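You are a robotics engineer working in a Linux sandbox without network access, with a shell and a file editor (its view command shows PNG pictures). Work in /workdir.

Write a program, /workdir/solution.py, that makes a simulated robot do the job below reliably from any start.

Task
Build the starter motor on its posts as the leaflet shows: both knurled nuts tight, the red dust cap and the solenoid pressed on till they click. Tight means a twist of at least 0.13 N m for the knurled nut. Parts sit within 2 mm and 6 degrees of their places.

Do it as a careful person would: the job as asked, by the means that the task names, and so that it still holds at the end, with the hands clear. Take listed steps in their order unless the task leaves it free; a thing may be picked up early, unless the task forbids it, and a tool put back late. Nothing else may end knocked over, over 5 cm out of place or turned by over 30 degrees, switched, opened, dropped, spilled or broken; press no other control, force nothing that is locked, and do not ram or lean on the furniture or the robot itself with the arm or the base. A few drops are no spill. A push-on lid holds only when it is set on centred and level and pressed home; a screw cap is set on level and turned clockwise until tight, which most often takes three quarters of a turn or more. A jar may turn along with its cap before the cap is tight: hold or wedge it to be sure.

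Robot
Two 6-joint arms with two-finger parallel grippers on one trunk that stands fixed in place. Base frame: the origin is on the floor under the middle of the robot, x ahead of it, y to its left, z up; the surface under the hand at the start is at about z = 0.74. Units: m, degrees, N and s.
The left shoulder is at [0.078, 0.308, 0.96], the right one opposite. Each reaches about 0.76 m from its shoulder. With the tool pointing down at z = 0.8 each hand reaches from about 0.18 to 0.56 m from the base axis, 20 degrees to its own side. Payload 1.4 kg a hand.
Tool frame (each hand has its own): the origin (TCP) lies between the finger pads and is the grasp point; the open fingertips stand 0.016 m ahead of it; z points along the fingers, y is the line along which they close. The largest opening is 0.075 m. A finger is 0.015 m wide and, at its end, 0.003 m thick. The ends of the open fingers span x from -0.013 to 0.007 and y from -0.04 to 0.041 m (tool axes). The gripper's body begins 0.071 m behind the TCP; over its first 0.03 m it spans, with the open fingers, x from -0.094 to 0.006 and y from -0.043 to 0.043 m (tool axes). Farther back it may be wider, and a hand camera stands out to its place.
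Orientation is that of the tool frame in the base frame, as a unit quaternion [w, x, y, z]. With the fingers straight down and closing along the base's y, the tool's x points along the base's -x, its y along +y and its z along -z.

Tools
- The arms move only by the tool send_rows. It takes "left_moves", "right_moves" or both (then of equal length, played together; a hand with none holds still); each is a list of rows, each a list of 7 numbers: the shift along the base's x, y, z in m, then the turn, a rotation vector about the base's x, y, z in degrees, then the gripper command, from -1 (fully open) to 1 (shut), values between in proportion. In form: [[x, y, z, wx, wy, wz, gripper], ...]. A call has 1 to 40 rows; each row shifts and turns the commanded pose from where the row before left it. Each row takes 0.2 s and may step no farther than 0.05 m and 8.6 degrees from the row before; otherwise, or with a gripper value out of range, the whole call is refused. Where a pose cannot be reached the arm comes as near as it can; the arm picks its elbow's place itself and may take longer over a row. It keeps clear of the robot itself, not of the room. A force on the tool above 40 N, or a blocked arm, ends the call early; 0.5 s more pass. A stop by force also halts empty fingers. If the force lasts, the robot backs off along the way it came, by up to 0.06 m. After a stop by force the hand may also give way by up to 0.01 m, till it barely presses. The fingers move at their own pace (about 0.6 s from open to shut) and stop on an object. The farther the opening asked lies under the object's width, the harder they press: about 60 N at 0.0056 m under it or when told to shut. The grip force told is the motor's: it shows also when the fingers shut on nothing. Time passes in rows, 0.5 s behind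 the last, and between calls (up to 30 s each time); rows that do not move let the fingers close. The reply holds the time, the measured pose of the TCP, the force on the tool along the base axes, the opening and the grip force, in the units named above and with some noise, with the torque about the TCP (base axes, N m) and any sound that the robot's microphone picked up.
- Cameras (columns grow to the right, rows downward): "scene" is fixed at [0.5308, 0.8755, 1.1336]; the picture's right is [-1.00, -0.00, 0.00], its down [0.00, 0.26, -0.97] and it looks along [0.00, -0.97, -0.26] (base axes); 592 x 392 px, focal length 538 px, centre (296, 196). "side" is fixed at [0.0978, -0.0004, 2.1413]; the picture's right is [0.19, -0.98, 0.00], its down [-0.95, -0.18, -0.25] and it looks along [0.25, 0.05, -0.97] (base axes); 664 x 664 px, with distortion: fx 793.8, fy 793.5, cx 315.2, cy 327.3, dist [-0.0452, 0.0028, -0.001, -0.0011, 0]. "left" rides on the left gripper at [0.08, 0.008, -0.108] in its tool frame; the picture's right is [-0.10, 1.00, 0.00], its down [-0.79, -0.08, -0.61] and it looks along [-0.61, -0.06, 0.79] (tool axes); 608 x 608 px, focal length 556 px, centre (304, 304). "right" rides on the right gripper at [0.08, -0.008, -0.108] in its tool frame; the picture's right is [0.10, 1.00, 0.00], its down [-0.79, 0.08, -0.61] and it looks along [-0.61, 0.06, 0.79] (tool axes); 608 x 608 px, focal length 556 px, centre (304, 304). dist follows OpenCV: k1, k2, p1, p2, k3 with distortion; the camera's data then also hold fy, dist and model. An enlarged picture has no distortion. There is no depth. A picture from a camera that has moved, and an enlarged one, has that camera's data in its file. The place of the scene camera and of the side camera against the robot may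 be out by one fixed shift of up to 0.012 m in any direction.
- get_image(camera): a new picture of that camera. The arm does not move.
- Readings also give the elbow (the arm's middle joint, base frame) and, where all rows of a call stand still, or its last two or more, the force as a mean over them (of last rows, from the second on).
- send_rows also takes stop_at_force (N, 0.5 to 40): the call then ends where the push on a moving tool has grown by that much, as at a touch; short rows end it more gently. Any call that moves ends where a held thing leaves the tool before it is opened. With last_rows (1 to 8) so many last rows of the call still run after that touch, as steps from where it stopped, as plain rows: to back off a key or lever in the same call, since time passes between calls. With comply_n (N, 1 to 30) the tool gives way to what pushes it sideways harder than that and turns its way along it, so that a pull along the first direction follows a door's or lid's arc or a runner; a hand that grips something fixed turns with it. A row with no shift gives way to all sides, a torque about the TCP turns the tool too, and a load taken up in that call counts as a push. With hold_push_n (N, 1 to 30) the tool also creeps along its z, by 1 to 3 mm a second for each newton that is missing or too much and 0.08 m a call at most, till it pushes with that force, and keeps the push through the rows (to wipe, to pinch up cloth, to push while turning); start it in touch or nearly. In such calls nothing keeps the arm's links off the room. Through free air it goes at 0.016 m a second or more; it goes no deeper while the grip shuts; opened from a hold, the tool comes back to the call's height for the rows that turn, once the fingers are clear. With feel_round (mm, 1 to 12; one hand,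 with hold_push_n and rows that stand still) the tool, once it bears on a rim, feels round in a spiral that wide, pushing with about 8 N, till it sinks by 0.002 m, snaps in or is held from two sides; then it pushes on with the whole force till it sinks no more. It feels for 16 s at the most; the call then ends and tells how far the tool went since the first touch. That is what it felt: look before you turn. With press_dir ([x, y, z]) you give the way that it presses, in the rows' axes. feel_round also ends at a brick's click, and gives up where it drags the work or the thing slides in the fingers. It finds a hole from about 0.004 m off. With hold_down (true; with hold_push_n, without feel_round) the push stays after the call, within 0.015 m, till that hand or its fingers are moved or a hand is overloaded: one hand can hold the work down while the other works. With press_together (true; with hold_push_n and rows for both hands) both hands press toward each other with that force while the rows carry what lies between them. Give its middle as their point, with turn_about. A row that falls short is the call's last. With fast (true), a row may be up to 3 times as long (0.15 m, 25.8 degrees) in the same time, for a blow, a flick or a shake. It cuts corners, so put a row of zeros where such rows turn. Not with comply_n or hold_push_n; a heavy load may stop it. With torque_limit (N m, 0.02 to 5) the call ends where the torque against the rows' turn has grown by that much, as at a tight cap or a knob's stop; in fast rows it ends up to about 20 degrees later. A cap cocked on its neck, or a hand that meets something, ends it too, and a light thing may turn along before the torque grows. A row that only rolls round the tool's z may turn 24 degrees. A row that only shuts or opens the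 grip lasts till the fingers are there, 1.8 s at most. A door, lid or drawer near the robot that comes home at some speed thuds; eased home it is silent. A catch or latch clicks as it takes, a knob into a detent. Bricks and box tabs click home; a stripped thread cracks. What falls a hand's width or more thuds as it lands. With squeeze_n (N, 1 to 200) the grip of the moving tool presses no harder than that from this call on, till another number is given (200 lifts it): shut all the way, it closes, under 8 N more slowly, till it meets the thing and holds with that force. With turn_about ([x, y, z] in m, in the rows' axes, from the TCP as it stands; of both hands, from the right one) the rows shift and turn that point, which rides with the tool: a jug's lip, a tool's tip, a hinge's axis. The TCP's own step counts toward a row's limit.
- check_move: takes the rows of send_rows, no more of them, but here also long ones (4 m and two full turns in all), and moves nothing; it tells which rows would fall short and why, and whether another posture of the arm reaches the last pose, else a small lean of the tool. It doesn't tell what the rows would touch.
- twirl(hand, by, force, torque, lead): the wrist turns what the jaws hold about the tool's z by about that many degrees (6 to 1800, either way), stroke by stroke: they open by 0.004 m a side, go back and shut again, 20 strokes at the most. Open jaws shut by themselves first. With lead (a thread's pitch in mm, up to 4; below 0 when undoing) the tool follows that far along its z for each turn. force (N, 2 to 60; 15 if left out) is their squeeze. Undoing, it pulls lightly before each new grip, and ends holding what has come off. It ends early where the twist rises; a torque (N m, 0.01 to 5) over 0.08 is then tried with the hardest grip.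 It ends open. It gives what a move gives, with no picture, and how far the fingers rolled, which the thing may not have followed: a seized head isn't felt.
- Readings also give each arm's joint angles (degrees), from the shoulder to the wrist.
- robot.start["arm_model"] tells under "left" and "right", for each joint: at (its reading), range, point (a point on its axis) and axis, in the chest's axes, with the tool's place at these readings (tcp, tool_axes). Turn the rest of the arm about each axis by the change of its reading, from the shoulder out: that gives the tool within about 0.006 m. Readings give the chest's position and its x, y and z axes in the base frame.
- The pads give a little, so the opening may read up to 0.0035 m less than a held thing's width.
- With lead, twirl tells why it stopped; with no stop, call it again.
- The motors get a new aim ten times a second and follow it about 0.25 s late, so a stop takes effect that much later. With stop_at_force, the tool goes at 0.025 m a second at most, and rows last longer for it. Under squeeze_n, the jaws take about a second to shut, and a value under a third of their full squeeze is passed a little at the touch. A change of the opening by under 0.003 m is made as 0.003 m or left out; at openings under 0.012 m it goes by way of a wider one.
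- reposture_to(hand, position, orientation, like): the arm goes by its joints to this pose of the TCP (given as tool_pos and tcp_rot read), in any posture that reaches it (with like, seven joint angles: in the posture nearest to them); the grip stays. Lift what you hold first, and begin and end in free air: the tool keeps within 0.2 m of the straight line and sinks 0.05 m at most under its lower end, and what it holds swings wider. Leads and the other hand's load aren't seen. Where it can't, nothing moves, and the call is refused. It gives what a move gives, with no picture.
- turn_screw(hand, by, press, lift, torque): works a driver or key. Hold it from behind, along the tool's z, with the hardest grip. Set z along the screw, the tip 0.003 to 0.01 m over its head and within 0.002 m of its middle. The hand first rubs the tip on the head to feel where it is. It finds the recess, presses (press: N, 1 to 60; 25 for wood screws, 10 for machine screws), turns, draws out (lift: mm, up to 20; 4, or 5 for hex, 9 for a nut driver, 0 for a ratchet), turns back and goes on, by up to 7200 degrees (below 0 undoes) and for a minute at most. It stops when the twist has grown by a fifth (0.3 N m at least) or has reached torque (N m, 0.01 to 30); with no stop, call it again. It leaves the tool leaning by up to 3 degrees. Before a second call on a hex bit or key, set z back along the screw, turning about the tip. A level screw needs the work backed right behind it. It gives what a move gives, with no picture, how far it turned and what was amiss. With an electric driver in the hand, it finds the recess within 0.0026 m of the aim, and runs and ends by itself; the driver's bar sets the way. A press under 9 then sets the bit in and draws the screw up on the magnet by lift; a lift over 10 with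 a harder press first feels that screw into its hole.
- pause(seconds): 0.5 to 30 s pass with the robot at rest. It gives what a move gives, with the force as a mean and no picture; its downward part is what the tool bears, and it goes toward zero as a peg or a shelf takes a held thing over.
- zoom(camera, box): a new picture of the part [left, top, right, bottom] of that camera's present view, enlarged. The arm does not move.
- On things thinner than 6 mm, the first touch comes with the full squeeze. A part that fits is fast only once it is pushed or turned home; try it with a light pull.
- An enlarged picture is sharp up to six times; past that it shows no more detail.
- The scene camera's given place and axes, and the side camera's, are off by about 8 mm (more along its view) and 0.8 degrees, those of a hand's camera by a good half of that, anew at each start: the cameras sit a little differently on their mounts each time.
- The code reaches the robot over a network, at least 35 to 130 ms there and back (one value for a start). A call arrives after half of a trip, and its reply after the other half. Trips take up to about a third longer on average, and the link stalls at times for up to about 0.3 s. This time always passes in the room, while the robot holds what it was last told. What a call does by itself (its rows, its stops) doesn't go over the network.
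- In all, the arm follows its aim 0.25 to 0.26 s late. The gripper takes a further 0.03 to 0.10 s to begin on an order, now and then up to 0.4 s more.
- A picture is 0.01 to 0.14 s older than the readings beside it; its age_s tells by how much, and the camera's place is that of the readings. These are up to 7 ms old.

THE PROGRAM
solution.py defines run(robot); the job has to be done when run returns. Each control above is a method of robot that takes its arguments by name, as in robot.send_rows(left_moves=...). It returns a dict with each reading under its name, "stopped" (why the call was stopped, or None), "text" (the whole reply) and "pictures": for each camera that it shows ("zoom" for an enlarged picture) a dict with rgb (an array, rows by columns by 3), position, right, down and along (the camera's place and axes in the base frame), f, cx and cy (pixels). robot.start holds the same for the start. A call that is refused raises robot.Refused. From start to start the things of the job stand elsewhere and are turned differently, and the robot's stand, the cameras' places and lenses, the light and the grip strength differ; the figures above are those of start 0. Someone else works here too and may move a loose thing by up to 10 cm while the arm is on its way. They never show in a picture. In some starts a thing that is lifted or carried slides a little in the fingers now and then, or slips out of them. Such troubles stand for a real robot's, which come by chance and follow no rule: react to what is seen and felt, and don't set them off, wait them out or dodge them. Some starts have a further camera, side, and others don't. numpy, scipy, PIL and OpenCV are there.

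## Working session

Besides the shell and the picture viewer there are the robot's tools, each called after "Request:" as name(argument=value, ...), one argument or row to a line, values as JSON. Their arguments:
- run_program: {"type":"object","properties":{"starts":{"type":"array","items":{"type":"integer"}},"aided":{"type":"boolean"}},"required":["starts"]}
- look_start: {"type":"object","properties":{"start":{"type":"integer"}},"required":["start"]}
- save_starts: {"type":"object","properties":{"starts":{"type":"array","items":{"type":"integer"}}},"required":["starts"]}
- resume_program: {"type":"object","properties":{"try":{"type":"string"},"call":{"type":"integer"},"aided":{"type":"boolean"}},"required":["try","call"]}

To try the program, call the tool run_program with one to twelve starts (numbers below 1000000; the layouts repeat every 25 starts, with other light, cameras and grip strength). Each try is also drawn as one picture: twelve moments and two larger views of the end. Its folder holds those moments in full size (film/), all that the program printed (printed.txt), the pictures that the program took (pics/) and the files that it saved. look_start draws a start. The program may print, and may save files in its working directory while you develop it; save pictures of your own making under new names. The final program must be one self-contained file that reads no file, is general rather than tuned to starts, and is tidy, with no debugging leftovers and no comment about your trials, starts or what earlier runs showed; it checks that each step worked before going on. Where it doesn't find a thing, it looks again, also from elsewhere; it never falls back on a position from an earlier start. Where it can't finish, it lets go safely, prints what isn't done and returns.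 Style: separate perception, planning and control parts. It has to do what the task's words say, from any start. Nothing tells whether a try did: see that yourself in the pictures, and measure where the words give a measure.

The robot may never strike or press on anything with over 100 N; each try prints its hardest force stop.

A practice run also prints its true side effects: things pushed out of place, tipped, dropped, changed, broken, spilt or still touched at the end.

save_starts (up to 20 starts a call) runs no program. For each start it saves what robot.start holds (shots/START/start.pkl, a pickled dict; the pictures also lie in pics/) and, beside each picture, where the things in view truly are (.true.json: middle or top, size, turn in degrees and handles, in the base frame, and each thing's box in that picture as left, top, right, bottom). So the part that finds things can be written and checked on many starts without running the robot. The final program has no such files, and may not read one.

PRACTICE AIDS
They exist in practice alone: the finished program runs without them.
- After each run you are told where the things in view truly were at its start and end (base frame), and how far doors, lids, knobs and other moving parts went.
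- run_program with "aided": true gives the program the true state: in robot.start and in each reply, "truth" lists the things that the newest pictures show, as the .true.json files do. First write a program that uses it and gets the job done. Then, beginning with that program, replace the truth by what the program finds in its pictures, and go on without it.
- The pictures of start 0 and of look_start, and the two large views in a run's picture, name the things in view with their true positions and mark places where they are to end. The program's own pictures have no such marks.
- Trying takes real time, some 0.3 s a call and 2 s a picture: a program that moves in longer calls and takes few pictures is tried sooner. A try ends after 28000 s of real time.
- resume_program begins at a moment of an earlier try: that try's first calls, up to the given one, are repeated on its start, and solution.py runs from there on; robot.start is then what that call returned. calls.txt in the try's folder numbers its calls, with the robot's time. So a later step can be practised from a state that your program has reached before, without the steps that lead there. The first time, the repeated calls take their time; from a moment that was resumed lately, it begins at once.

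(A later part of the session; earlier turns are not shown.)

```bash
cd /workdir; cat src/l_survey.py
```

```text
from k_sight import *

CELL = 2.5 * MM
LEAST_CREDIT = 0.3
# Parts are looked for in this order. Those of one tier may look alike, and compete for what is seen.
TIERS = ([FRAME], [ARMATURE, CAP], [SOLENOID, RING, BRUSH_PLATE], [BRACKET, COVER, PINION], [CARRIER, PLUNGER, FORK],
         [NUT, PLANET, SPRING])
KEY_PAINTS = {kind: kind.shape.paints[0] for kind in KINDS} | {ARMATURE: "copper", PINION: "brass"}


def find_table(views, world):
    """The corners of the stretch of the table on which parts can lie: from its near edge to the leaflet's foot."""
    xs, ys = np.meshgrid(np.arange(0.05, 0.85, CELL), np.arange(-0.55, 0.55, 4 * CELL), indexing="ij")
    points = np.dstack([xs, ys, 0 * xs + world.board_top - BOARD_THICKNESS])
    shown = [look_up(open_map(view, []), view, points) for view in views]
    ground = sum(free * look_up(paint_map(view, paint), view, points) for view, free in zip(views, shown) for paint in ("board", "wood"))
    edge = xs[((ground - 0.3 * sum(shown)) / (sum(shown) + 0.1)).sum(1).cumsum().argmin(), 0]
    return np.array([(min(edge, world.board[0] - BOARD_HALF[0]) - 0.01, -0.5), (world.board[0] + 0.3, 0.53)])


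def find_leaflet(views, world):
    """The pose of the leaflet, which leans on its stand behind the board."""
    foot = pose(world.bench[:3, :3], [*world.board, world.board_top - BOARD_THICKNESS])
    shifts = np.array(list(itertools.product(np.arange(0.15, 0.36, 0.007), np.arange(-0.15, 0.15, 0.007), [0])))
    a, b, _, d = LEAFLET.solids[0].top
    across, up = (grid.ravel() for grid in np.meshgrid(np.linspace(-0.14, 1.14, 20), np.linspace(-0.15, 0.9, 12)))
    points = apply(foot, a + np.outer(across, b - a) + np.outer(up, d - a) + shifts[:, None])
    signs = np.where((across > 0) & (across < 1) & (up > 0), 1, -1)
    votes = sum(look_up(open_map(view, world.motor()), view, points)
                * (look_up(cv2.dilate(paint_map(view, "white"), np.ones((5, 5), np.uint8)), view, points) - 0.5) @ signs for view in views)
    start = shifted(foot, foot[:3, :3] @ shifts[votes.argmax()])
    return fit_pose(LEAFLET, start, views, stiffness((10, 10, 1), (0.2, 1.5, 3)), world.motor(), 8, np.zeros(3)).T


class Evidence:
    """How far some views agree that each cell of a space above the table holds the key paint of a kind."""

    def __init__(self, kind, views, masks, area, table):
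        self.corner = np.r_[area[0], table - 3 * CELL]
        self.size = np.r_[(area[1] - area[0]) / CELL, (2 * kind.shape.radius + BOARD_THICKNESS) / CELL + 6].astype(int)
        sums = np.zeros((*self.size[::-1], 2), np.float32)
        for view, mask in zip(views, masks):
            image = cv2.blur(np.dstack([np.minimum(paint_map(view, KEY_PAINTS[kind]), mask), mask]), (2, 2), anchor=(0, 0))
            lens = np.array([[view.f, 0, view.centre[0] - SHRINK], [0, view.f, view.centre[1] - SHRINK], [0, 0, SHRINK]])
            projection = lens @ inv(view.camera)[:3] @ pose(np.eye(3) * CELL, self.corner)
            for k, layer in enumerate(sums):
                layer += cv2.warpPerspective(image, np.c_[projection[:, :2], projection[:, 2:] @ [k, 1]], tuple(self.size[:2].tolist()),
                                             flags=cv2.WARP_INVERSE_MAP | cv2.INTER_NEAREST)
        self.cells = np.ascontiguousarray((sums[..., 0] / (sums[..., 1] + 100)).T)

    def at(self, middles, offsets):
        """For each of some middles the mean evidence at some offsets from it."""
        cells = ((middles[:, None] - self.corner + offsets) / CELL + 0.5).astype(np.int32)
        return self.cells.take(np.ravel_multi_index(cells.T, self.size, mode="clip")).mean(0)

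    def spots(self, world, reach):
        """Places on the table within some reach of which there is something, but for those behind the leaflet's foot."""
        found = cv2.dilate((self.cells[:, :, 3:].max(2) > 0.45).astype(np.uint8), np.ones((2 * int(reach / CELL) + 1,) * 2, np.uint8))
        spots = np.argwhere(found) * CELL + self.corner[:2]
        x, y, _ = apply(inv(world.leaflet), np.c_[spots, spots[:, 0]]).T
        return spots[(x < 0) | (np.abs(y) > 0.215)]


def attitudes(kind):
    """The ways in which a part can rest on level ground, but for turns that hardly show."""
    turns = range(0, kind.period, 15) if kind in (FORK, BRACKET, BRUSH_PLATE) else [0]
    ways = [turn(EZ, a) @ turn(EY, tilt) for tilt in ([0] if kind.flips else [0, 180]) for a in turns]
    if kind.lying_tilt:
        ways += [turn(EZ, a) @ turn(EY, kind.lying_tilt) for a in range(0, 180 if kind.flips else 360, 10 if kind.height > 50 * MM else 20)]
    return ways


def rest_heights(world, shape, R, spots):
    """The height of a shape's middle when it is let down, turned by R, on the table, and on the board at some spots."""
    points = (shape.skin - shape.middle) @ R.T
    points = points[np.argsort(points[:, 2])]
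    points = points[points[:, 2] < points[0, 2] + BOARD_THICKNESS + 3 * MM]
    points = points[np.unique(np.floor(points[:, :2] / (4 * MM)) @ [1, 999], return_index=True)[1]]
    level = world.board_top - points[:, 2].min()
    heights = np.where(world.on_board(spots), level, 0.0)
    edge = world.on_board(spots, shape.radius) & ~world.on_board(spots, -shape.radius)
    heights[edge] = (world.on_board(spots[edge, None] + points[:, :2], -MM) * (world.board_top - points[:, 2])).max(1)
    return level - BOARD_THICKNESS, heights


def resting_places(world, kind, spots):
    """Attitudes of a part, each with the places of its middle at which it could rest so: level, or off the board's edge."""
    local = (spots - world.board) @ world.bench[:2, :2]
    for R in attitudes(kind):
        table, board = rest_heights(world, kind.shape, R, spots)
        yield R, np.c_[spots, np.maximum(table, board)][world.on_board(spots, 5 * MM) | (board < table + 4 * MM)]
        for axis, side in itertools.product((0, 1), (-1, 1)):
            outward, beyond = world.bench[:3, axis] * side, local[:, axis] * side - BOARD_HALF[axis]
            near = spots[(beyond > -4 * MM) & (beyond < kind.shape.radius) & (np.abs(local[:, 1 - axis]) < BOARD_HALF[1 - axis] + 10 * MM)]
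            if len(near) and (R[2, 2] > 0.9 and kind.stands or R[2, 2] < -0.9 and not kind.period or abs(R[:, 2] @ outward) > 0.3):
                for leaning in (turn(cross(EZ, outward), tilt) @ R for tilt in (13, 20, 28, 38)):
                    table, board = rest_heights(world, kind.shape, leaning, near)
                    yield leaning, np.c_[near, np.maximum(table, board)][np.abs(board - table + MM) < 3 * MM]


@functools.lru_cache(256)
def telling_points(kind, up):
    """Points, from its middle, at which a part shows its key paint when a direction of it is up, and points round those."""
    shape = Shape([solid for solid in kind.shape.solids if getattr(solid, "paint", None) == KEY_PAINTS[kind]])
    inside, outside = shape.bulk(), shape.bulk(3.0, 6.0)
    if KEY_PAINTS[kind] in ("steel", "copper", "brown"):
        inside = shape.bulk(-2.0, 0.0, 600)
        inside = inside[np.isinf(kind.shape.cast(shape.middle + up, inside + np.array(up) * 3 * MM)[0])]
        outside = outside[np.argsort(np.linalg.norm(outside[:, None] - inside, axis=2).min(1))[:100]]
    return [np.random.default_rng(0).permutation(points)[:40] - kind.shape.middle for points in (inside, outside)]


def likely_places(world, kind, evidence, count):
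    """Yields the places where a part would fill the evidence best, each with the ways in which it could lie there.

    A way is an attitude, places for the part's middle, and how well it would fill the evidence at each."""
    shape, ways = kind.shape, []
    for R, middles in resting_places(world, kind, evidence.spots(world, shape.radius / 3)):
        inside, outside = (points @ R.T for points in telling_points(kind, tuple(R[2].round())))
        for some, least in ((3, 0.12), (9, 0.25)):
            middles = middles[evidence.at(middles, inside[:some]) > least]
        if len(middles):
            ways.append((R, middles, evidence.at(middles, inside) - 0.85 * evidence.at(middles, outside)))
    for _ in range(count if ways else 0):
        _, middles, merits = max(ways, key=lambda way: way[2].max())
        middle, best, here = middles[merits.argmax()], merits.max(), []
        if best < 0.06:
            return
        for R, middles, merits in ways:
            distances = np.linalg.norm(middles - middle, axis=1)
            near = (distances < 0.4 * shape.radius + 4 * MM) & (merits > 0.4 * best - 0.05)
            if near.any():
                here.append((R, middles[near], merits[near]))
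            merits[distances < 0.8 * shape.radius] = -1
        yield sorted(here, key=lambda way: -way[2].max() - 0.1 * (way[0][2, 2] > 0.999))[:30]


def way_poses(shape, R, middles):
    poses = np.tile(pose(R), (len(middles), 1, 1))
    poses[:, :3, 3] = middles - R @ shape.middle
    return poses


def likeliest_ways(shape, ways, views, occluders, count=5):
    """Those poses among some ways of lying whose edges some views bear out best, and how well they do."""
    starts = []
    for R, middles, merits in ways:
        poses = way_poses(shape, R, middles)
        edges = [seen_edges(shape, poses[merits.argmax()], view, occluders, 80) for view in views]
        borne = sum(pose_merits(shape, poses, view, some, 1.6) for view, some in zip(views, edges))
        merits = borne / (sum(len(some[0]) for some in edges) + 20) + 0.25 * merits
        starts.append((merits.max(), poses[merits.argmax()]))
    starts.sort(key=lambda start: -start[0])
    return starts[0][0], [T for _, T in starts[:count] + [start for start in starts[count:] if start[1][2, 2] > 0.999][:2]]


def best_views(shape, T, views, masks, count=3):
    """Those views that show the most of a shape, from different sides."""
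    points, middle = apply(T, shape.bulk(count=50)), apply(T, shape.middle)
    shares = np.array([look_up(mask, view, points).mean() for view, mask in zip(views, masks)])
    merits = shares ** 2 / np.sqrt([view.pixel_size(middle) for view in views])
    lines = np.array([unit(view.eye - middle) for view in views])
    chosen = []
    while len(chosen) < count and shares[merits.argmax()] > 0.3 and merits.max() > 0:
        chosen.append(merits.argmax())
        merits *= np.clip(0.5 + np.linalg.norm(lines - lines[chosen[-1]], axis=1), 0, 1)
        merits[chosen[-1]] = 0
    return [views[k] for k in chosen]


def other_ways(kind, T):
    """Poses that differ from one only in ways that hardly show: turned about the axis, or end for end."""
    over = pose(turn(EX, 180), EZ * kind.height)
    turns = spins(np.arange(0, kind.period, 12)) if kind.period and kind is not FORK else np.eye(4)[None]
    return T @ (np.concatenate([turns, over @ turns]) if kind in (FRAME, NUT, CAP, RING) else turns)


def refined(kind, T, views, occluders, prior):
    """The best fit of a part among the ways in which it may lie where it was found."""
    ways = other_ways(kind, T)
    if len(ways) > 2:
        ways = sorted(ways, key=lambda T: -support(kind, fit_pose(kind.shape, T, views, prior, occluders, 0.3, most=250), views, occluders))
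    return max((fit_pose(kind.shape, T, views, prior, occluders, 1.5) for T in ways[:4]),
               key=lambda fit: support(kind, fit, views, occluders))


def painted(kind, fit, views, occluders):
    shares = [paint_share(kind, T, [view], occluders) for view, T in zip(views, fit.seen_at)]
    return np.average(shares, weights=fit.counts + 1e-6)


def support(kind, fit, views, occluders):
    """How much speaks for one fit of a part against others. Parts seldom lie upside down."""
    return (fit.score - 0.25) * math.sqrt(fit.count) * painted(kind, fit, views, occluders) * (1 - 0.06 * (fit.T[2, 2] < -0.7))


def credit_for(kind, fit, views, occluders):
    """How well both the edges and the colours of some views bear out a part at a fitted pose."""
    return fit.score * min(painted(kind, fit, views, occluders) / 0.7, 1) * min(fit.count / 60, 1)


def grounded(world, kind, T):
    """A fitted pose made level and set on the ground, where it is nearly so."""
    middle, axis = apply(T, kind.shape.middle), T[:3, 2]
    tilt = min((0, kind.lying_tilt, 180), key=lambda tilt: abs(tilt - angle_between(axis, EZ)))
    if abs(tilt - angle_between(axis, EZ)) < 3 + 0.04 / kind.shape.radius:
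        T = turned_about(T, aligning(axis, turn(EZ, yaw_of(axis)) @ turn(EY, tilt)[:, 2]), middle)
    drop = middle[2] - np.maximum(*rest_heights(world, kind.shape, T[:3, :3], middle[None, :2]))[0]
    return shifted(T, -EZ * drop * (abs(drop) < 4 * MM))


def candidates(world, kind, count, views, masks, area, breadth):
    """The likeliest things of a kind that some views show in an area, each with its credit as its score."""
    evidence = Evidence(kind, views, masks, area, world.board_top - BOARD_THICKNESS)
    shape, occluders, prior, places, things = kind.shape, world.bodies(), stiffness((4, 4, 1), (6, 6, 15)), [], []
    for ways in likely_places(world, kind, evidence, 4 * (count + breadth)):
        poses = [way_poses(shape, R, middles)[merits.argmax()] for R, middles, merits in ways[:4]]
        near = best_views(shape, poses[0], views, masks)
        if near and any(least_paint_share(kind, T, near, occluders) > 0.15 for T in poses):
            places.append((*likeliest_ways(shape, ways, near, occluders), near))
        if len(places) == count + breadth:
            break
    for merit, starts, near in sorted(places, key=lambda place: -place[0])[:count + breadth // 2]:
        if sum(thing.score > 0.62 for thing in things) < count + (kind in TIERS[-1]):
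            fit = max((fit_pose(shape, T, near, prior, occluders, 2.5, most=200) for T in starts),
                      key=lambda fit: support(kind, fit, near, occluders))
            if credit_for(kind, fit, near, occluders) > 0.7 * LEAST_CREDIT:
                fit = refined(kind, fit.T, near, occluders, prior)
                things.append(Thing(kind, grounded(world, kind, fit.T), credit_for(kind, fit, near, occluders)))
            note("candidate", kind=kind.name, merit=round(merit, 2), credit=round(credit_for(kind, fit, near, occluders), 2), at=apply(fit.T, kind.shape.middle) / MM, fit=fit)
    return things


def overlap(a, b):
    """The larger share of either of two bodies that lies within the other's hull."""
    return max((p[0].hull_distance(apply(inv(p[1]) @ q[1], q[0].bulk(count=50))) < 0).mean() for p, q in ((a, b), (b, a)))


def find_things(world, wanted, views, area, breadth=5):
    """Adds to the world those of some kinds of things that the views show in an area. Returns the kinds not found."""
    wanted = list(wanted)
    for tier in TIERS:
        known = [body for body in world.bodies() if body[0] is not LEAFLET]
        masks = [open_map(view, known) for view in views] if set(tier) & set(wanted) else None
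        found = [thing for kind in tier if kind in wanted
                 for thing in candidates(world, kind, wanted.count(kind), views, masks, area, breadth)]
        for thing in sorted(found, key=lambda thing: -thing.score):
            if thing.kind in wanted and thing.score > LEAST_CREDIT and all(overlap(thing.body, rival.body) < 0.25 for rival in world.loose):
                wanted.remove(thing.kind)
                world.loose.append(thing)
    return wanted
```

```bash
cd /workdir; cat src/ee_colours.py src/e_fitting.py
```

```text
from e_fitting import *

# For each paint its tint (log red and log blue against green), how far that spreads, and the range of its log
# brightness, all as a camera shows them once its balance has been set by the board.
PAINTS = {"board": (-0.165, 0.2, 0.04, -0.6, 0.35), "wood": (0.167, -0.2, 0.04, -0.6, 0.4),
          "white": (0.04, 0.02, 0.07, -0.25, 1), "steel": (0.035, 0.05, 0.1, -0.6, 1), "dark": (0.02, 0.07, 0.13, -1.7, 0),
          "black": (0, 0.1, 0.13, -3, -0.9), "brass": (0.15, -0.44, 0.11, -1.1, 1), "gold": (0.27, -0.68, 0.16, -1.2, 1),
          "copper": (0.6, -0.43, 0.17, -1.5, 1), "brown": (0.75, -0.28, 0.13, -1.3, 1), "blue": (-0.46, 0.62, 0.15, -1.6, 1),
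          "red": (1.15, 0, 0.25, -1.7, 1)}
SHRINK = 2


def tints(view):
    """Log red and log blue against green, and log brightness, of the shrunk picture."""
    image = cv2.resize(view.rgb, None, fx=1 / SHRINK, fy=1 / SHRINK, interpolation=cv2.INTER_AREA)
    r, g, b = np.log(image.astype(np.float32) + 12).transpose(2, 0, 1)
    return np.dstack([r - g, b - g, (r + g + b) / 3])


def balance_of(views):
    """The colour cast and brightness of a camera, from pictures that show much of the board."""
    pixels = np.vstack([tints(view)[::2, ::2].reshape(-1, 3) for view in views])
    pixels = pixels[pixels[:, 2] > np.percentile(pixels[:, 2], 90) - 0.8]
    return np.median(pixels[pixels[:, 1] - pixels[:, 0] > 0.22], 0) - np.float32([*PAINTS["board"][:2], 0])


def likeness(view, paint):
    """How much each pixel of the shrunk picture is like a paint, from 0 to 1."""
    if "tints" not in view.store:
        view.store["tints"] = tints(view) - view.balance
    red, blue, spread, darkest, brightest = PAINTS[paint]
    r, b, light = view.store["tints"].transpose(2, 0, 1)
    return np.exp(-0.5 * (((r - red) ** 2 + (b - blue) ** 2) / spread ** 2 + ((light - light.clip(darkest, brightest)) / 0.15) ** 2))


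def paint_map(view, paint):
    """How surely each pixel of the shrunk picture shows a paint rather than the ground or something else."""
    if paint not in view.store:
        mine = likeness(view, paint)
        ground = sum(likeness(view, name) for name in ("board", "wood") if name != paint)
        view.store[paint] = (mine / (mine + 3 * ground + 0.08) * 255).astype(np.uint8)
    return view.store[paint]


def open_map(view, bodies):
    """Which pixels of the shrunk picture are not taken up by some bodies."""
    mask = np.full(tuple(view.size[::-1] // SHRINK), 255, np.uint8)
    for shape, T in [*bodies, *view.hands]:
        for points in shape.hulls():
            points = apply(T, points)
            points = points[(points - view.eye) @ view.camera[:3, 2] > 0.01]
            if len(points) > 2:
                cv2.fillConvexPoly(mask, cv2.convexHull((view.project(points) / SHRINK).clip(-9000, 9000).astype(np.int32)), 0)
    return cv2.erode(mask, np.ones((3, 3), np.uint8))


def look_up(image, view, points):
    """The values (0 to 1) of a shrunk map at some points; 0 outside the picture."""
    pixels = (view.project(points.reshape(-1, 3)) / SHRINK).clip(-1, view.size // SHRINK).astype(int) + 1
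    return np.pad(image, 1)[pixels[:, 1], pixels[:, 0]].reshape(points.shape[:-1]) / 255


def paints_seen(kind, T, views, occluders):
    """For each paint of a part at a pose: how surely the views show it at points where they should.

    Steel walls are left out, since they only mirror the ground."""
    shape, seen = kind.shape, {}
    for view in views:
        eye = apply(inv(T), view.eye)
        depth, solid = shape.cast(eye, shape.bulk())
        met = np.isfinite(depth)
        local = eye + (shape.bulk()[met] - eye) * depth[met, None]
        paints = np.array(shape.paints)[solid[met]]
        if kind is FRAME:
            paints[LABEL.covers(local)] = "white"
        points = apply(T, local)
        shown = view.shows(view.project(points)) & ~hidden(view.eye, points, [*occluders, *view.hands])
        shown &= (paints != "steel") | (shape.distance(local + T[2, :3] * MM) > 0.4 * MM)
        for paint in set(paints[shown].tolist()):
            seen.setdefault(paint, []).extend(look_up(paint_map(view, paint), view, points[shown & (paints == paint)]))
    return list(seen.values())


def paint_share(kind, T, views, occluders):
    """How much of what the views would show of a part at a pose has that part's paints."""
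    return np.mean(sum(paints_seen(kind, T, views, occluders), []) or 0.0)


def least_paint_share(kind, T, views, occluders):
    """The same for that one of its main paints which shows the least."""
    seen = paints_seen(kind, T, views, occluders)
    return min((np.mean(values) for values in seen if len(values) > 0.3 * max(map(len, seen))), default=0.0)
from d_parts import *

EDGE_BIAS = 0.08 * MM


class View:
    """A picture with its camera's pose (x right, y down, z ahead)."""

    def __init__(self, rgb, f, centre, camera):
        self.rgb, self.f, self.centre, self.camera = rgb, f, np.array(centre, float), camera
        self.size = np.array(rgb.shape[1::-1])
        self.doubt, self.doubt_point, self.hands, self.balance = np.zeros((6, 6)), np.zeros(3), [], None
        self.store = {}

    @property
    def eye(self):
        return self.camera[:3, 3]

    def project(self, points):
        local = (np.asarray(points) - self.eye) @ self.camera[:3, :3]
        return local[..., :2] / np.maximum(local[..., 2:], 1e-3) * self.f + self.centre

    def rays(self, pixels):
        flat = (np.asarray(pixels, float) - self.centre) / self.f
        return np.concatenate([flat, np.ones_like(flat[..., :1])], -1) @ self.camera[:3, :3].T

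    def on_level(self, pixels, z):
        rays = self.rays(pixels)
        return self.eye + rays * ((z - self.eye[2]) / np.minimum(rays[..., 2:], -1e-3))

    def pixel_size(self, point):
        return max((point - self.eye) @ self.camera[:3, 2], 0.02) / self.f

    def shows(self, pixels, border=3):
        return ((pixels > border) & (pixels < self.size - border)).all(-1)

    def gradients(self, level):
        """Colour gradients of the picture shrunk by 2**level, in units of its noise floor."""
        if level not in self.store:
            image = np.log(self.rgb.astype(np.float32) + 30)
            if level:
                image = cv2.resize(image, None, fx=0.5 ** level, fy=0.5 ** level, interpolation=cv2.INTER_AREA)
            image = cv2.GaussianBlur(image, (0, 0), 0.7 if level else 0.9)
            gx, gy = cv2.Scharr(image, -1, 1, 0) / 32, cv2.Scharr(image, -1, 0, 1) / 32
            floor = max(3.0 * np.median(np.sqrt((gx[::3, ::3] ** 2 + gy[::3, ::3] ** 2).sum(2))), 0.016)
            self.store[level] = np.dstack([gx, gy]) / min(floor, 0.04)
        return self.store[level]

    def find_edges(self, pixels, normals, spread):
        """Offsets (pixels) along the normals to the likeliest edges near by, and how distinct those are (0 to 1)."""
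        level = int(np.clip(math.log2(max(np.median(spread), 1) / 1.6), 0, 3))
        scale = 2 ** level
        reach = int(min(3 * np.max(spread) / scale + 2, 24))
        steps = np.arange(-reach, reach + 1, dtype=np.float32)
        spots = ((pixels / scale - 0.5)[:, None] + normals[:, None] * steps[:, None]).astype(np.float32)
        g = cv2.remap(self.gradients(level), spots[..., 0], spots[..., 1], cv2.INTER_LINEAR)
        nx, ny = (normals[:, None, k:k + 1].astype(np.float32) for k in (0, 1))
        across = ((g[..., :3] * nx + g[..., 3:] * ny) ** 2).sum(2)
        aligned = across / ((g ** 2).sum(2) + 1e-6)
        g = np.sqrt(across)
        before, here, after = g[:, :-2], g[:, 1:-1], g[:, 2:]
        offsets = (steps[1:-1] + 0.5 * (after - before) / np.maximum(2 * here - before - after, 1e-6)) * scale
        distinct = (across / (across + 1) * aligned ** 3)[:, 1:-1] * ((here >= before) & (here > after))
        merit = distinct * np.sqrt(here) / (1 + (offsets / spread[:, None]) ** 2 / 2) ** 2
        rows, best = np.arange(len(pixels)), merit.argmax(1)
        found = distinct[rows, best]
        return np.where(found > 0, offsets[rows, best], 0.0), found


def seen_edges(shape, T, view, occluders=(), most=600):
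    """The edge points of a shape at pose T that a view shows, in the shape's frame."""
    edges = shape.outline(apply(inv(T), view.eye), most)
    points = apply(T, edges[0])
    keep = view.shows(view.project(points)) & ((points - view.eye) @ view.camera[:3, 2] > 0.03)
    keep[keep] = ~hidden(view.eye, points[keep], [*occluders, *view.hands])
    return [e[keep] for e in edges]


def project_edges(view, T, points, tangents):
    """World points, their pixels, the edges' normals in the picture, and pixels moved along those per metre."""
    world = apply(T, points)
    R = view.camera[:3, :3]
    local, along = (world - view.eye) @ R, tangents @ T[:3, :3].T @ R
    flat = local[:, :2] / local[:, 2:]
    direction = along[:, :2] - flat * along[:, 2:]
    normals = direction[:, ::-1] * [1, -1] / (np.linalg.norm(direction, axis=1, keepdims=True) + 1e-9)
    rates = np.c_[normals, -(normals * flat).sum(1)] * (view.f / local[:, 2:]) @ R.T
    return world, flat * view.f + view.centre, normals, rates


def stiffness(shift, tilt, R=None):
    """Information matrix of a pose from its spreads (mm, degrees; one or three values) along the axes R."""
    spreads = np.r_[np.broadcast_to(shift, 3) * MM, np.radians(np.broadcast_to(tilt, 3))]
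    axes = np.kron(np.eye(2), np.eye(3) if R is None else R)
    return axes @ np.diag(spreads ** -2.0) @ axes.T


def carried(offset):
    """Turns a small motion (shift, turn) about one point into the same motion about the point offset from it."""
    M = np.eye(6)
    M[:3, 3:] = np.cross(offset, np.eye(3))
    return M


def nudged(T, motion, point):
    return shifted(turned_about(T, rot(motion[3:]), point), motion[:3])


def motion_between(A, B, point):
    """The small motion about a point that takes pose A to pose B."""
    M = B @ inv(A)
    return np.r_[apply(M, point) - point, rotvec(M[:3, :3])]


class Fit:
    """A fitted pose, the share of its edges that each view bears out, and its information about a point."""

    def __init__(self, T, scores, counts, information, point, seen_at):
        self.T, self.scores, self.counts = T, np.array(scores), np.array(counts)
        self.information, self.point, self.seen_at = information, point, seen_at
        self.count = self.counts.sum()
        self.score = self.scores @ self.counts / max(self.count, 1)

    def covariance(self, point):
        M = carried(point - self.point)
        return M @ np.linalg.inv(self.information) @ M.T


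def view_doubt(view, shape, point):
    """Covariance of where a view puts a shape that no number of edges makes smaller."""
    ray = point - view.eye
    M = carried(point - view.doubt_point)
    doubt = M @ view.doubt @ M.T + np.diag([EDGE_BIAS ** 2] * 3 + [(EDGE_BIAS / shape.radius) ** 2] * 3)
    doubt[:3, :3] += np.outer(ray, ray) * (1.5 * EDGE_BIAS / shape.radius) ** 2
    return doubt


def match_edges(view, T, edges, spread):
    """For each edge point: the picture's nearest edge, how distinct that is, the search width and a weight."""
    points, tangents, rough, contour = edges
    world, pixels, normals, _ = project_edges(view, T, points, tangents)
    size = view.pixel_size(world.mean(0))
    width = np.hypot(max(spread / size, 1.0), rough / size)
    offsets, distinct = view.find_edges(pixels, normals, width)
    return pixels + normals * offsets[:, None], distinct, width, np.where(contour, 1.0, 0.6)


def fit_pose(shape, start, views, prior, occluders=(), slack=2.0, pivot=None, expected=None, most=600, finest=0.12,
             edges=None):
    """Pulls a shape's edges onto the edges of the views. slack (mm) is how far off the start may be.

    prior is the information matrix about the pose expected (the start if left out), for shifts of the pivot
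    (in the shape's frame) and turns about it. Each view may see the shape a little off, as its doubt allows."""
    pivot = shape.middle if pivot is None else pivot
    expected = start if expected is None else expected
    T, information, offsets = start, prior, np.zeros((len(views), 6))
    scores, counts = np.zeros(len(views)), np.zeros(len(views))
    finest = max(finest * MM, min(view.pixel_size(apply(T, shape.middle)) for view in views))
    stages = max(int(math.log(finest / (slack * MM)) / math.log(0.62) + 0.6), 0)
    spreads = [slack * MM * 0.62 ** k for k in range(stages)] + [finest] * 2
    M = carried(T[:3, :3] @ (pivot - shape.middle))
    doubts = [M @ view_doubt(view, shape, apply(T, shape.middle)) @ M.T for view in views]
    given, edges = edges, [edges] * len(views)
    for stage, spread in enumerate(spreads):
        seen_at = [nudged(T, offset, apply(T, pivot)) for offset in offsets]
        if given is None and (stage % 3 == 0 or stage == len(spreads) - 1):
            edges = [seen_edges(shape, at, view, occluders, most) for view, at in zip(views, seen_at)]
        matches = {k: match_edges(view, seen_at[k], edges[k], spread)
                   for k, view in enumerate(views) if len(edges[k][0]) > 3}
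        for _ in range(2):
            centre = apply(T, pivot)
            information, pull = prior.copy(), -prior @ motion_between(expected, T, apply(expected, pivot))
            terms, scores[:], counts[:] = {}, 0, 0
            for k, (targets, distinct, width, weight) in matches.items():
                world, pixels, normals, rates = project_edges(views[k], nudged(T, offsets[k], centre), *edges[k][:2])
                residual = ((targets - pixels) * normals).sum(1)
                J = np.c_[rates, np.cross(world - centre, rates)]
                w = distinct * weight / (1 + (residual / width) ** 2) ** 1.5 / (2 * width) ** 2
                H = (J.T * w) @ J
                K = np.linalg.inv(np.eye(6) + H @ doubts[k])
                terms[k] = K @ H, K @ (J.T @ (w * residual) + H @ offsets[k])
                information, pull = information + terms[k][0], pull + terms[k][1]
                borne = np.minimum(distinct * 1.5, 1) / (1 + (residual / width / 1.5) ** 4)
                scores[k], counts[k] = borne @ weight / weight.sum(), len(weight)
            step = np.linalg.solve(information, pull)
            T = nudged(T, step, centre)
            for k, (H, b) in terms.items():
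                offsets[k] = doubts[k] @ (b - H @ step)
    centre = apply(T, pivot)
    return Fit(T, scores, counts, information, centre, [nudged(T, offset, centre) for offset in offsets])


def orientation_maps(view, level):
    """For each of eight edge directions, how well each pixel of the shrunk picture shows an edge that way."""
    key = ("orientation", level)
    if key not in view.store:
        g = view.gradients(level)
        total = (g ** 2).sum(2)
        maps = []
        for a in np.arange(8) * np.pi / 8:
            across = ((g[..., :3] * math.cos(a) + g[..., 3:] * math.sin(a)) ** 2).sum(2)
            maps.append(across / (across + 3) * (across / (total + 1e-6)) ** 4)
        maps = np.array(maps, np.float32)
        clutter = cv2.blur(maps.mean(0), (9, 9))
        view.store[key] = np.pad(maps - clutter, ((0, 0), (128, 128), (128, 128)))
    return view.store[key]


def slide_search(shape, T, view, reach, occluders=(), grain=0.7, most=150, edges=None):
    """Slides a shape across the picture by up to reach (mm); gives the best match's merit and shift in pixels."""
    size = view.pixel_size(apply(T, shape.middle))
    level = int(np.clip(round(math.log2(grain * MM / size)), 0, 3))
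    scale = 2 ** level
    points, tangents, _, contour = edges or seen_edges(shape, T, view, occluders, most)
    if len(points) < 8:
        return 0.0, np.zeros(2)
    _, pixels, normals, _ = project_edges(view, T, points, tangents)
    maps = orientation_maps(view, level)
    w = int(np.clip(reach * MM / size / scale, 1, 120))
    bins = np.round(np.arctan2(normals[:, 1], normals[:, 0]) * 8 / np.pi).astype(int) % 8
    spots = np.clip(pixels / scale, 0, view.size / scale - 1).astype(int) + 128
    total = np.zeros((2 * w + 1, 2 * w + 1), np.float32)
    for k, (u, v), outer in zip(bins.tolist(), spots.tolist(), contour.tolist()):
        patch = maps[k, v - w:v + w + 1, u - w:u + w + 1]
        total += patch if outer else 0.6 * patch
    v, u = np.unravel_index(total.argmax(), total.shape)
    return total[v, u] / np.where(contour, 1.0, 0.6).sum(), np.array([u - w, v - w], float) * scale


def pose_merits(shape, poses, view, edges, grain):
    """How well a view's edges bear out each of many poses near the one that the edge points were taken for."""
    points, tangents, _, contour = edges
    level = int(np.clip(round(math.log2(grain * MM / view.pixel_size(apply(poses[0], shape.middle)))), 0, 3))
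    local = inv(view.camera) @ poses
    turned = local[:, :3, :3].transpose(0, 2, 1)
    points, tangents = points @ turned + local[:, None, :3, 3], tangents @ turned
    flat = points[..., :2] / np.maximum(points[..., 2:], 0.01)
    along = tangents[..., :2] - flat * tangents[..., 2:]
    bins = np.round(np.arctan2(-along[..., 0], along[..., 1]) * 8 / np.pi).astype(int) % 8
    spots = np.clip((flat * view.f + view.centre) / 2 ** level, -9, view.size / 2 ** level + 9).astype(int) + 128
    return orientation_maps(view, level)[bins, spots[..., 1], spots[..., 0]] @ np.where(contour, 1.0, 0.6)


def likeliest_poses(shape, poses, views, occluders, grain, count=3):
    """Those of many poses that some views bear out best, no two of them alike. The first pose is the expected one."""
    merits = np.zeros(len(poses))
    for view in views:
        edges = seen_edges(shape, poses[0], view, occluders, 120)
        if len(edges[0]):
            merits += pose_merits(shape, poses, view, edges, grain)
    marks = poses[:, :3, :3] @ (shape.middle[:, None] + np.eye(3) * shape.radius / 2) + poses[:, :3, 3:]
    chosen = []
    for _ in range(count):
        chosen.append(merits.argmax())
        merits[np.linalg.norm(marks - marks[chosen[-1]], axis=1).max(1) < 3 * grain * MM] = -np.inf
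    return poses[chosen]


def poses_near(T, point, shifts, turns):
    """A pose itself, and then that pose turned about a point and shifted in all the ways given."""
    turned = np.array([turned_about(T, R, point) for R in turns])
    poses = np.tile(turned, (len(shifts), 1, 1))
    poses[:, :3, 3] += np.repeat(shifts, len(turned), 0)
    return np.concatenate([T[None], poses])


def slid(T, view, shift, point, level=False):
    """The pose moved so that point goes by shift pixels: at the same depth, or with level at the same height."""
    pixel = view.project(point) + shift
    if level:
        return shifted(T, view.on_level(pixel, point[2]) - point)
    return shifted(T, view.eye + view.rays(pixel) * ((point - view.eye) @ view.camera[:3, 2]) - point)


def swung(T, view, shift, point):
    """The pose turned about the camera so that point goes by shift pixels."""
    return turned_about(T, aligning(point - view.eye, view.rays(view.project(point) + shift)), view.eye)
```

```bash
cd /workdir; cat src/g_world.py src/k_sight.py
```

```text
from b_kinematics import *
from d_parts import *

ROOMY = 14 * MM
LOOSELY_SEATED = (PINION, FORK, CARRIER, PLANET, ARMATURE, PLUNGER, SPRING)
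MOUNT = Shape([box(20, 130, -420, 420, 780, 838, "black")]
              + [Tube(65, 838, 1010, "black", at=(60, k * 300)) for k in (-1, 1)])


class Thing:
    """A part, where it was last seen."""

    def __init__(self, kind, T, score=1.0):
        self.kind, self.T, self.score = kind, T, score

    @property
    def body(self):
        return self.kind.shape, self.T

    @property
    def middle(self):
        return apply(self.T, self.kind.shape.middle)


class World:
    """What is known of the work place, in the base frame."""

    def __init__(self, bench):
        self.bench = bench
        self.loose, self.built, self.leaflet, self.unseen = [], [], None, []
        self._shape = [], HOUSING

    @property
    def fixtures(self):
        return [(HOLDERS, self.bench)] + [(LEAFLET, self.leaflet)] * (self.leaflet is not None) + self.unseen

    @property
    def board(self):
        return apply(self.bench, BOARD_MIDDLE)[:2]

    @property
    def board_top(self):
        return self.bench[2, 3] + BOARD_MIDDLE[2]

    def on_board(self, points, beyond=0.0):
        return (np.abs((points[..., :2] - self.board) @ self.bench[:2, :2]) < BOARD_HALF + beyond).all(-1)

    def ground(self, points, beyond=0.0):
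        return self.board_top - BOARD_THICKNESS * ~self.on_board(points, beyond)

    def slide_board(self, bench):
        """Moves the board, with all that stands on it, so that the bench comes to a new pose."""
        change = bench @ inv(self.bench)
        for thing in self.loose:
            if self.on_board(thing.middle):
                thing.T = change @ thing.T
        self.bench = bench

    def motor(self, without=None):
        return [(HOUSING, self.bench)] + [(thing.kind.shape, self.bench @ thing.T) for thing in self.built if thing is not without]

    def built_part(self, kind):
        return next(thing for thing in self.built if thing.kind is kind)

    def drift(self, step, height):
        """How far the base of a step has taken the step's axis sideways, at a height (mm)."""
        if step.base is None:
            return np.zeros(3)
        ideal = seat_pose(next(s for s in STEPS if s.kind is step.base))
        point = np.r_[step.seat[:2], height] * MM
        return self.bench[:3, :3] @ (apply(self.built_part(step.base).T @ inv(ideal), point) - point) * [1, 1, 0]

    def seat(self, step):
        return shifted(self.bench @ seat_pose(step), self.drift(step, step.seat[2]) * step.gates[-1].on_base)

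    def motor_shape(self, without=None):
        """The housing and what is built on it, less the parts that sit loosely, as one shape in the bench frame."""
        firm = [thing for thing in self.built if thing.kind not in LOOSELY_SEATED and thing is not without]
        key = [thing.T.tobytes() for thing in firm]
        if self._shape[0] != key:
            solids = [solid.placed(upright(thing.T, thing.kind.shape.middle)) for thing in firm for solid in thing.kind.shape.solids]
            self._shape = key, Shape(HOUSING.solids + solids, slot=SLOT)
        return self._shape[1]

    def bodies(self, without=None):
        return self.motor(without) + [thing.body for thing in self.loose if thing is not without] + self.fixtures


def box_distance(*sides):
    outside = np.sqrt(sum(np.maximum(side, 0) ** 2 for side in sides))
    return outside + np.minimum(functools.reduce(np.maximum, sides), 0)


def gripper_distance(points, shut, opened):
    """Distance of points (tool frame) from the gripper, with all that its fingers sweep between two openings."""
    x, y, z = points[..., 0] / MM, np.abs(points[..., 1]) / MM, points[..., 2] / MM
    front, back, thick = (np.interp(z, FINGER_SECTIONS[::-1, 0], FINGER_SECTIONS[::-1, k]) for k in (1, 2, 3))
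    finger = box_distance(np.maximum(x - front, 0.75 * (back - x)),
                          np.maximum(shut / MM / 2 - y, y - opened / MM / 2 - thick), np.abs(z + 27.5) - 43.5)
    body = box_distance(np.abs(x + 44) - 51, y - 46, np.abs(z + 82.5) - 17.5)
    motor = box_distance(np.hypot(x + 44, y) - 31, np.abs(z + 150) - 55)
    camera = np.minimum(box_distance(np.hypot(x - 87, z + 122) - 17, y - 22),
                        box_distance(np.abs(x - 30) - 50, y - 12, np.abs(z + 125) - 7))
    sway = 0.028 * np.clip(5 - z, 0, 150)
    return (np.minimum(np.minimum(finger, body), np.minimum(motor, camera)) - sway) * MM


def finger_rims():
    """Points along the edges of the end of a finger, its pad at y = 0."""
    z = np.array([16, 13.5, 11, 8, 5.5, 1, -4, -9, -14.5, -25, -36, -51.5, -71])
    front, back, thick = (np.interp(z, FINGER_SECTIONS[::-1, 0], FINGER_SECTIONS[::-1, k]) for k in (1, 2, 3))
    return np.vstack([np.c_[x, y, z] for x in (front, back) for y in (0 * z, thick)] + [[0, 0, 16], [0, 2.7, 16]]) * MM


FINGER_RIMS = finger_rims()
BODY_CORNERS = np.array([(x, k * y, z) for k in (-1, 0, 1) for x, y, z in (
    (7, 46, -65), (-95, 46, -65), (-95, 46, -100), (89, 22, -105), (104, 22, -120), (85, 22, -139), (-44, 31, -200),
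    (-75, 0, -200), (-13, 0, -200))]) * MM


def gripper_points(widths):
    """Corners and edges of the gripper at several openings, (n, m, 3)."""
    finger = FINGER_RIMS + np.multiply.outer(widths / 2, EY)[:, None]
    return np.concatenate([finger, finger * [1, -1, 1], np.broadcast_to(BODY_CORNERS, (len(widths), *BODY_CORNERS.shape))], 1)


def transformed(poses, points):
    return points @ poses[:, :3, :3].transpose(0, 2, 1) + poses[:, None, :3, 3]


def localized(poses, points):
    return (points - poses[:, None, :3, 3]) @ poses[:, :3, :3]


def ground_clearance(world, tools, opened):
    points = transformed(tools, gripper_points(np.broadcast_to(opened, len(tools))))
    return (points[..., 2] - world.ground(points, 4 * MM)).min(1)


class Obstacles:
    """Bodies, each a (shape, pose), that a hand has to keep clear of."""

    def __init__(self, bodies):
        self.bodies = bodies
        self.middles = np.array([apply(T, shape.middle) for shape, T in bodies])
        self.sizes = np.array([shape.radius for shape, _ in bodies])
        self.points = np.vstack([apply(T, shape.patches()[0]) for shape, T in bodies])
        self.radii = np.concatenate([shape.patches()[1] for shape, _ in bodies])
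        self.owners = np.repeat(np.arange(len(bodies)), [len(shape.patches()[1]) for shape, _ in bodies])

    def clearance(self, tools, shut, opened, load=None, enough=ROOMY):
        """For each tool pose the least distance from the bodies, up to enough. load: shape and pose of what is held."""
        shut, opened = (np.broadcast_to(w, len(tools)) for w in (shut, opened))

        def distance(points, rows=slice(None)):
            local = localized(tools[rows], points)
            d = gripper_distance(local, shut[rows, None], opened[rows, None])
            return d if load is None else np.minimum(d, load[0].hull_distance(apply(inv(load[1]), local)))

        near = np.flatnonzero((distance(self.middles) < self.sizes + enough).any(0)[self.owners])
        rough = distance(self.points[near, 0])
        least = rough.min(1, initial=enough)
        rows, columns = np.nonzero((rough - self.radii[near] < least[:, None]) & (least[:, None] > -MM))
        fine = distance(self.points[near[columns]], rows).min(1)
        np.minimum.at(least, rows, fine)
        close = (fine < 4 * MM) & (least[rows] > -MM)
        rows, owners = rows[close], self.owners[near[columns[close]]]
        for owner in set(owners.tolist()):
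            (shape, T), some = self.bodies[owner], np.unique(rows[owners == owner])
            rims = transformed(inv(T) @ tools[some], gripper_points(opened[some]))
            least[some] = np.minimum(least[some], shape.distance(rims.reshape(-1, 3)).reshape(len(some), -1).min(1))
        return least


# The robot keeps these balls (x, y, z, radius in the tool frame) away from its trunk and its other arm.
HAND_BALLS = np.array([(x, k * y, z, r) for k in (-1, 1) for x, y, z, r in (
    (-62, 43, -73, 55), (-7, 37, -62, 51), (3, 27, 16, 36), (95, 10, -130, 27), (-45, 0, -150, 48))]) * MM


def trunk_gap(hand, tools):
    x, y, z = transformed(inv(ARM_STANDS[hand]) @ tools, HAND_BALLS[:, :3]).T
    return (box_distance(x - 0.139, np.abs(y) - 0.42, z - 0.87).T - HAND_BALLS[:, 3]).min(1)


def arm_balls(hand, q):
    """Centres and radii of balls that cover an arm."""
    tool, joints, _ = arm_chain(hand, q)
    links = np.vstack([np.linspace(joints[1], joints[2], 4), np.linspace(joints[2], joints[3], 5)[1:], joints[4]])
    return np.vstack([links, apply(tool, HAND_BALLS[:, :3])]), np.r_[np.full(len(links), 0.062), HAND_BALLS[:, 3]]


def ball_gap(a, b):
    return (np.linalg.norm(a[0][:, None] - b[0], axis=2) - a[1][:, None] - b[1]).min()
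from j_arms import *


def other(hand):
    return HANDS[1 - HANDS.index(hand)]


class Sight:
    """Takes pictures with the hands' cameras and measures in them."""

    def __init__(self, robot, rig, calibration, world):
        self.robot, self.rig, self.calibration, self.world = robot, rig, calibration, world
        self.lenses = {hand: view_of(robot.start["pictures"][hand]) for hand in HANDS}

    def would_show(self, hand, tool, width, thing):
        """The share of a loose part that a hand's camera would see from a pose."""
        lens = self.lenses[hand]
        view = View(lens.rgb, lens.f, lens.centre, tool @ self.calibration.mount(hand))
        points = apply(thing.T, thing.kind.shape.skin[::len(thing.kind.shape.skin) // 60 + 1])
        occluders = self.world.bodies(without=thing) + gripper_bodies(tool, width)
        return (view.shows(view.project(points), 25) & ~hidden(view.eye, points, occluders)).mean()

    def picture(self, hand, around=None, radius=0.0):
        """A view from a hand's camera, enlarged to a radius round a point where that gains much."""
        camera = self.calibration.camera(self.rig.arms[hand].posture)
        lens, picture = self.lenses[hand], None
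        if around is not None:
            whole = View(lens.rgb, lens.f, lens.centre, camera)
            half = max(radius / whole.pixel_size(around), lens.size.min() / 8)
            if half < 0.36 * lens.size.min():
                middle = np.clip(whole.project(around), half, lens.size - half)
                picture = self.robot.zoom(camera=hand, box=np.r_[middle - half, middle + half].tolist())["pictures"]["zoom"]
        if picture is None:
            picture = self.robot.get_image(camera=hand)["pictures"][hand]
        view = view_of(picture, self.calibration.camera(self.rig.arms[hand].posture))
        view.posture = self.rig.arms[hand].posture
        view.doubt_point = view.eye + view.camera[:3, 2] * 0.15 if around is None else around
        view.doubt = self.calibration.doubt(view.posture, view.doubt_point)
        view.hands = self.hands(hand)
        return view

    def hands(self, hand):
        """The hands as far as they can hide things from the camera of one of them."""
        return [body for side in (hand, other(hand)) for body in self.rig.bodies(side)[:3]] + [(CAMERA_BODY, self.rig.tool(other(hand)))]

    def loads(self):
        return [body for hand in HANDS for body in self.rig.bodies(hand)[3:]]

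    def learn_fingers(self, hand, view):
        camera = self.calibration.mount(hand)
        fit = fit_fingers(View(view.rgb, view.f, view.centre, camera), self.rig.arms[hand].width,
                          1 + 2.5 * self.calibration.mount_spread(hand))
        return fit.score > 0.7 and self.calibration.learn_mount(hand, camera, fit)

    def search_housing(self, view):
        """Finds the housing in a view though it may be far from where it is expected."""
        bench, starts = self.calibration.bench(), []
        middle = apply(bench, HOUSING.middle)
        reach = min(6 + 3 * math.sqrt(self.calibration.doubt(view.posture, middle).diagonal()[:3].max()) / MM, 80)
        for roll, scale in itertools.product((-5, -2.5, 0, 2.5, 5), (0.9, 0.95, 1, 1.05, 1.1)) if reach > 15 else [(0, 1)]:
            T = shifted(turned_about(bench, turn(middle - view.eye, roll), middle), (middle - view.eye) * (scale - 1))
            merit, shift = slide_search(HOUSING, T, view, reach, grain=1.5, most=200)
            starts.append((merit, swung(T, view, shift, apply(T, HOUSING.middle))))
        starts.sort(key=lambda start: -start[0])
        fit = max((fit_pose(HOUSING, T, [view], stiffness(30, 6), slack=5) for _, T in starts[:3]), key=lambda fit: fit.score)
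        return fit_pose(HOUSING, fit.T, [view], stiffness(30, 6), slack=1, most=1200)

    def learn_housing(self, view):
        """Calibrates with a view of the bare housing. Tells whether it showed the housing well."""
        self.place(view, sure=True)
        if len(seen_edges(HOUSING, self.calibration.bench(), view)[0]) < 250:
            return False
        fit = self.search_housing(view)
        note("housing", hand=view.posture.hand, fit=fit, moved=motion_between(self.calibration.bench(), fit.T, fit.point))
        return fit.score > 0.55 and fit.count > 250 and self.calibration.learn_bench(view, fit)

    def learn_board(self, view):
        """Calibrates with the edges of the board that a view shows: first those of its colour, then all."""
        self.place(view, sure=True)
        bench = self.calibration.bench()
        occluders = [(HOUSING, bench)]
        points = seen_edges(BOARD_TOP, bench, view, occluders)[0]
        if len(points) < 25:
            return False
        blue = cv2.resize(paint_map(view, "board") // 2 + 60, tuple(view.size.tolist()))
        coloured = View(np.dstack([blue] * 3), view.f, view.centre, view.camera)
        coloured.hands = view.hands
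        fit = fit_pose(BOARD_TOP, bench, [coloured], stiffness(10, 1.5), occluders, 9, points.mean(0), finest=2)
        fit = fit_pose(BOARD_TOP, fit.T, [view], stiffness(30, 6), occluders, 1.5, points.mean(0))
        note("board", hand=view.posture.hand, fit=fit, moved=motion_between(bench, fit.T, fit.point))
        return fit.score > 0.6 and self.calibration.learn_bench(view, fit)

    def place(self, view, sure=False):
        """Gives a view, taken with the hand open, the pose that the calibration now makes of its posture."""
        view.camera = self.calibration.camera(view.posture)
        view.doubt_point = view.eye + view.camera[:3, 2] * 0.3
        view.doubt = np.zeros((6, 6)) if sure else self.calibration.doubt(view.posture, view.doubt_point)
        view.hands = gripper_bodies(self.calibration.tool(view.posture), FULL_OPENING) + view.hands[3:]

    def anchor(self, view, without=None):
        """Corrects a view's pose, and with it its hand's, by where it shows the motor. Tells whether it could."""
        world, shape, arm = self.world, self.world.motor_shape(without), self.rig.arms[view.posture.hand]
        doubt, view.doubt = view.doubt, np.zeros((6, 6))
        pivot = apply(inv(world.bench), view.doubt_point)
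        occluders = self.loads() + [thing.body for thing in world.loose] + world.fixtures
        occluders += [(thing.kind.shape, world.bench @ thing.T) for thing in world.built
                      if thing.kind in LOOSELY_SEATED or thing is without]
        expected = inv(arm.fix) @ world.bench
        _, shift = slide_search(shape, expected, view, 5, occluders, grain=0.5, most=400)
        start = swung(expected, view, shift, view.doubt_point)
        fit = fit_pose(shape, start, [view], np.linalg.inv(4 * doubt), occluders, 1.5, pivot, world.bench, most=1200)
        view.anchored = fit.score > 0.52 and fit.count > 80
        view.doubt = fit.covariance(view.doubt_point) if view.anchored else doubt
        if view.anchored:
            arm.fix = world.bench @ inv(fit.T)
        view.camera, view.hands = arm.fix @ view.camera, self.hands(view.posture.hand)
        view.anchor_score = fit.score
        return view.anchored

    def follow_motor(self, view):
        """Looks for the motor farther afield, in case the board has slid. Tells whether it was found."""
        world, shape, starts = self.world, self.world.motor_shape(), []
        for yaw in range(-12, 13, 3):
            T = world.bench @ pose(turn(EZ, yaw))
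            merit, shift = slide_search(shape, T, view, 45, self.loads(), grain=1.0, most=300)
            starts.append((merit, slid(T, view, shift, view.doubt_point, level=True)))
        starts.sort(key=lambda start: -start[0])
        fit = max((fit_pose(shape, T, [view], stiffness((10, 10, 0.1), (0.05, 0.05, 4)), self.loads(), 4) for _, T in starts[:3]),
                  key=lambda fit: fit.score)
        note("motor", [view], [(shape, fit.seen_at)], fit=fit, moved=motion_between(world.bench, fit.T, world.bench[:3, 3]))
        found = fit.score > max(0.5, view.anchor_score + 0.15) and fit.count > 150
        if found:
            world.slide_board(pose(turn(EZ, yaw_of(fit.T[:3, 0])), [*fit.T[:2, 3], world.bench[2, 3]]))
        return found

    def motor_views(self, hands, point, without=None):
        """Views of a point of the motor, placed by the motor itself, less a part whose place is in doubt."""
        views = [self.picture(hand, point, 0.07) for hand in hands]
        if not any([self.anchor(view, without) for view in views]) and any(self.follow_motor(view) for view in views[::-1]):
            for view in views:
                self.anchor(view, without)
        return views

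    def measure_load(self, hand, views, steady):
        """Measures how a part lies in the hand. Unless it has been steady since the last look, it may have slid far."""
        load, tool = self.rig.arms[hand].load, self.rig.tool(hand)
        shape, expected, pads = load.kind.shape, tool @ load.T, apply(tool, EZ * 10 * MM)
        occluders = self.world.motor()
        prior = stiffness((2, 0.7, 2), (1.5, 4, 2.5), tool[:3, :3])

        def fit(start):
            return fit_pose(shape, start, views, prior, occluders, 2.0, apply(inv(start), pads), most=900)

        def merit(found):
            distance, angle = gap(found.T, expected)
            return found.score - 0.004 * angle - 4 * distance

        best = fit(expected)
        if not steady or best.score < load.score - 0.1:
            shifts = np.array([(x, 0, z) for x in range(-12, 13, 2) for z in range(-10, 19, 2)]) @ tool[:3, :3].T * MM
            poses = poses_near(expected, pads, shifts, [turn(tool[:3, 1], a) for a in range(-24, 25, 4)])
            for start in likeliest_poses(shape, poses, views, occluders, 1.2):
                if gap(start, best.T)[0] > 2 * MM or gap(start, best.T)[1] > 3:
                    best = max(best, fit(start), key=lambda found: merit(found) + 0.03 * (found is best))
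        return best

    def measure_seated(self, kind, seat, views):
        """Measures a part that should be on its seat but may have stuck above it, have tipped or have turned."""
        occluders = self.loads() + self.world.motor()
        middle = apply(seat, kind.shape.middle)

        def fit(start):
            return fit_pose(kind.shape, start, views, stiffness((1, 1, 2), (2.5, 2.5, 8)), occluders, 1.5)

        def merit(found):
            return found.score * min(found.count / 60, 1) - 8 * gap(found.T, seat)[0] - 0.003 * angle_between(found.T[:3, 2], EZ)

        starts = [shifted(seat, EZ * up * MM) for up in (0, 3, 6, 10)]
        starts += [seat @ pose(turn(EZ, a)) for a in range(-45, 61, 15) if a and kind in (CARRIER, BRUSH_PLATE)]
        best = max(map(fit, starts), key=merit)
        if best.score < 0.62 or gap(best.T, seat)[0] > 1.5 * MM:
            shifts = np.array(list(itertools.product(range(-6, 7, 2), range(-6, 7, 2), range(0, 15, 2)))) * MM
            turns = [np.eye(3)] + [turn(heading(a), tilt) for tilt in (7, 14) for a in range(0, 360, 45)]
            poses = poses_near(shifted(seat, EZ * 4 * MM), middle + EZ * 4 * MM, shifts - EZ * 4 * MM, turns)
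            best = max(best, *map(fit, likeliest_poses(kind.shape, poses, views, occluders, 1.2)), key=merit)
        return best

    def measure_nut(self, nut, views):
        """Measures how high a nut is on its stud. It may have gone down since it was last seen."""
        T, occluders = self.world.bench @ nut.T, self.world.motor(without=nut)
        return max((fit_pose(NUT.shape, shifted(T, -EZ * down * MM), views, stiffness((0.3, 0.3, 2), 1), occluders, 1.0)
                    for down in (0, 1.5, 3, 4.5, 6)), key=lambda fit: fit.score)

    def measure_built(self, thing, views):
        """Measures anew a part of the motor that has play, where the views show it."""
        occluders = self.loads() + self.world.motor(without=thing)
        prior = stiffness(0.3, (0.3, 0.3, 4) if thing.kind is CARRIER else (1.5, 1.5, 4))
        fit = fit_pose(thing.kind.shape, self.world.bench @ thing.T, views, prior, occluders, 1.2, EZ * 10 * MM, most=900)
        if fit.score > 0.45 and fit.count > 40:
            thing.T = inv(self.world.bench) @ fit.T
        return fit

    def measure_thing(self, thing, view, reach):
        """Measures a loose part that may be off by reach (mm), as it lies on the ground."""
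        shape = thing.kind.shape
        occluders = self.loads() + self.world.bodies(without=thing)
        _, shift = slide_search(shape, thing.T, view, reach, occluders, grain=0.5, most=300)
        start = swung(thing.T, view, shift, thing.middle)
        prior = stiffness((4, 4, 0.7), (3, 3, 6))
        return fit_pose(shape, start, [view], prior, occluders, 2.5, expected=thing.T, most=900)
```

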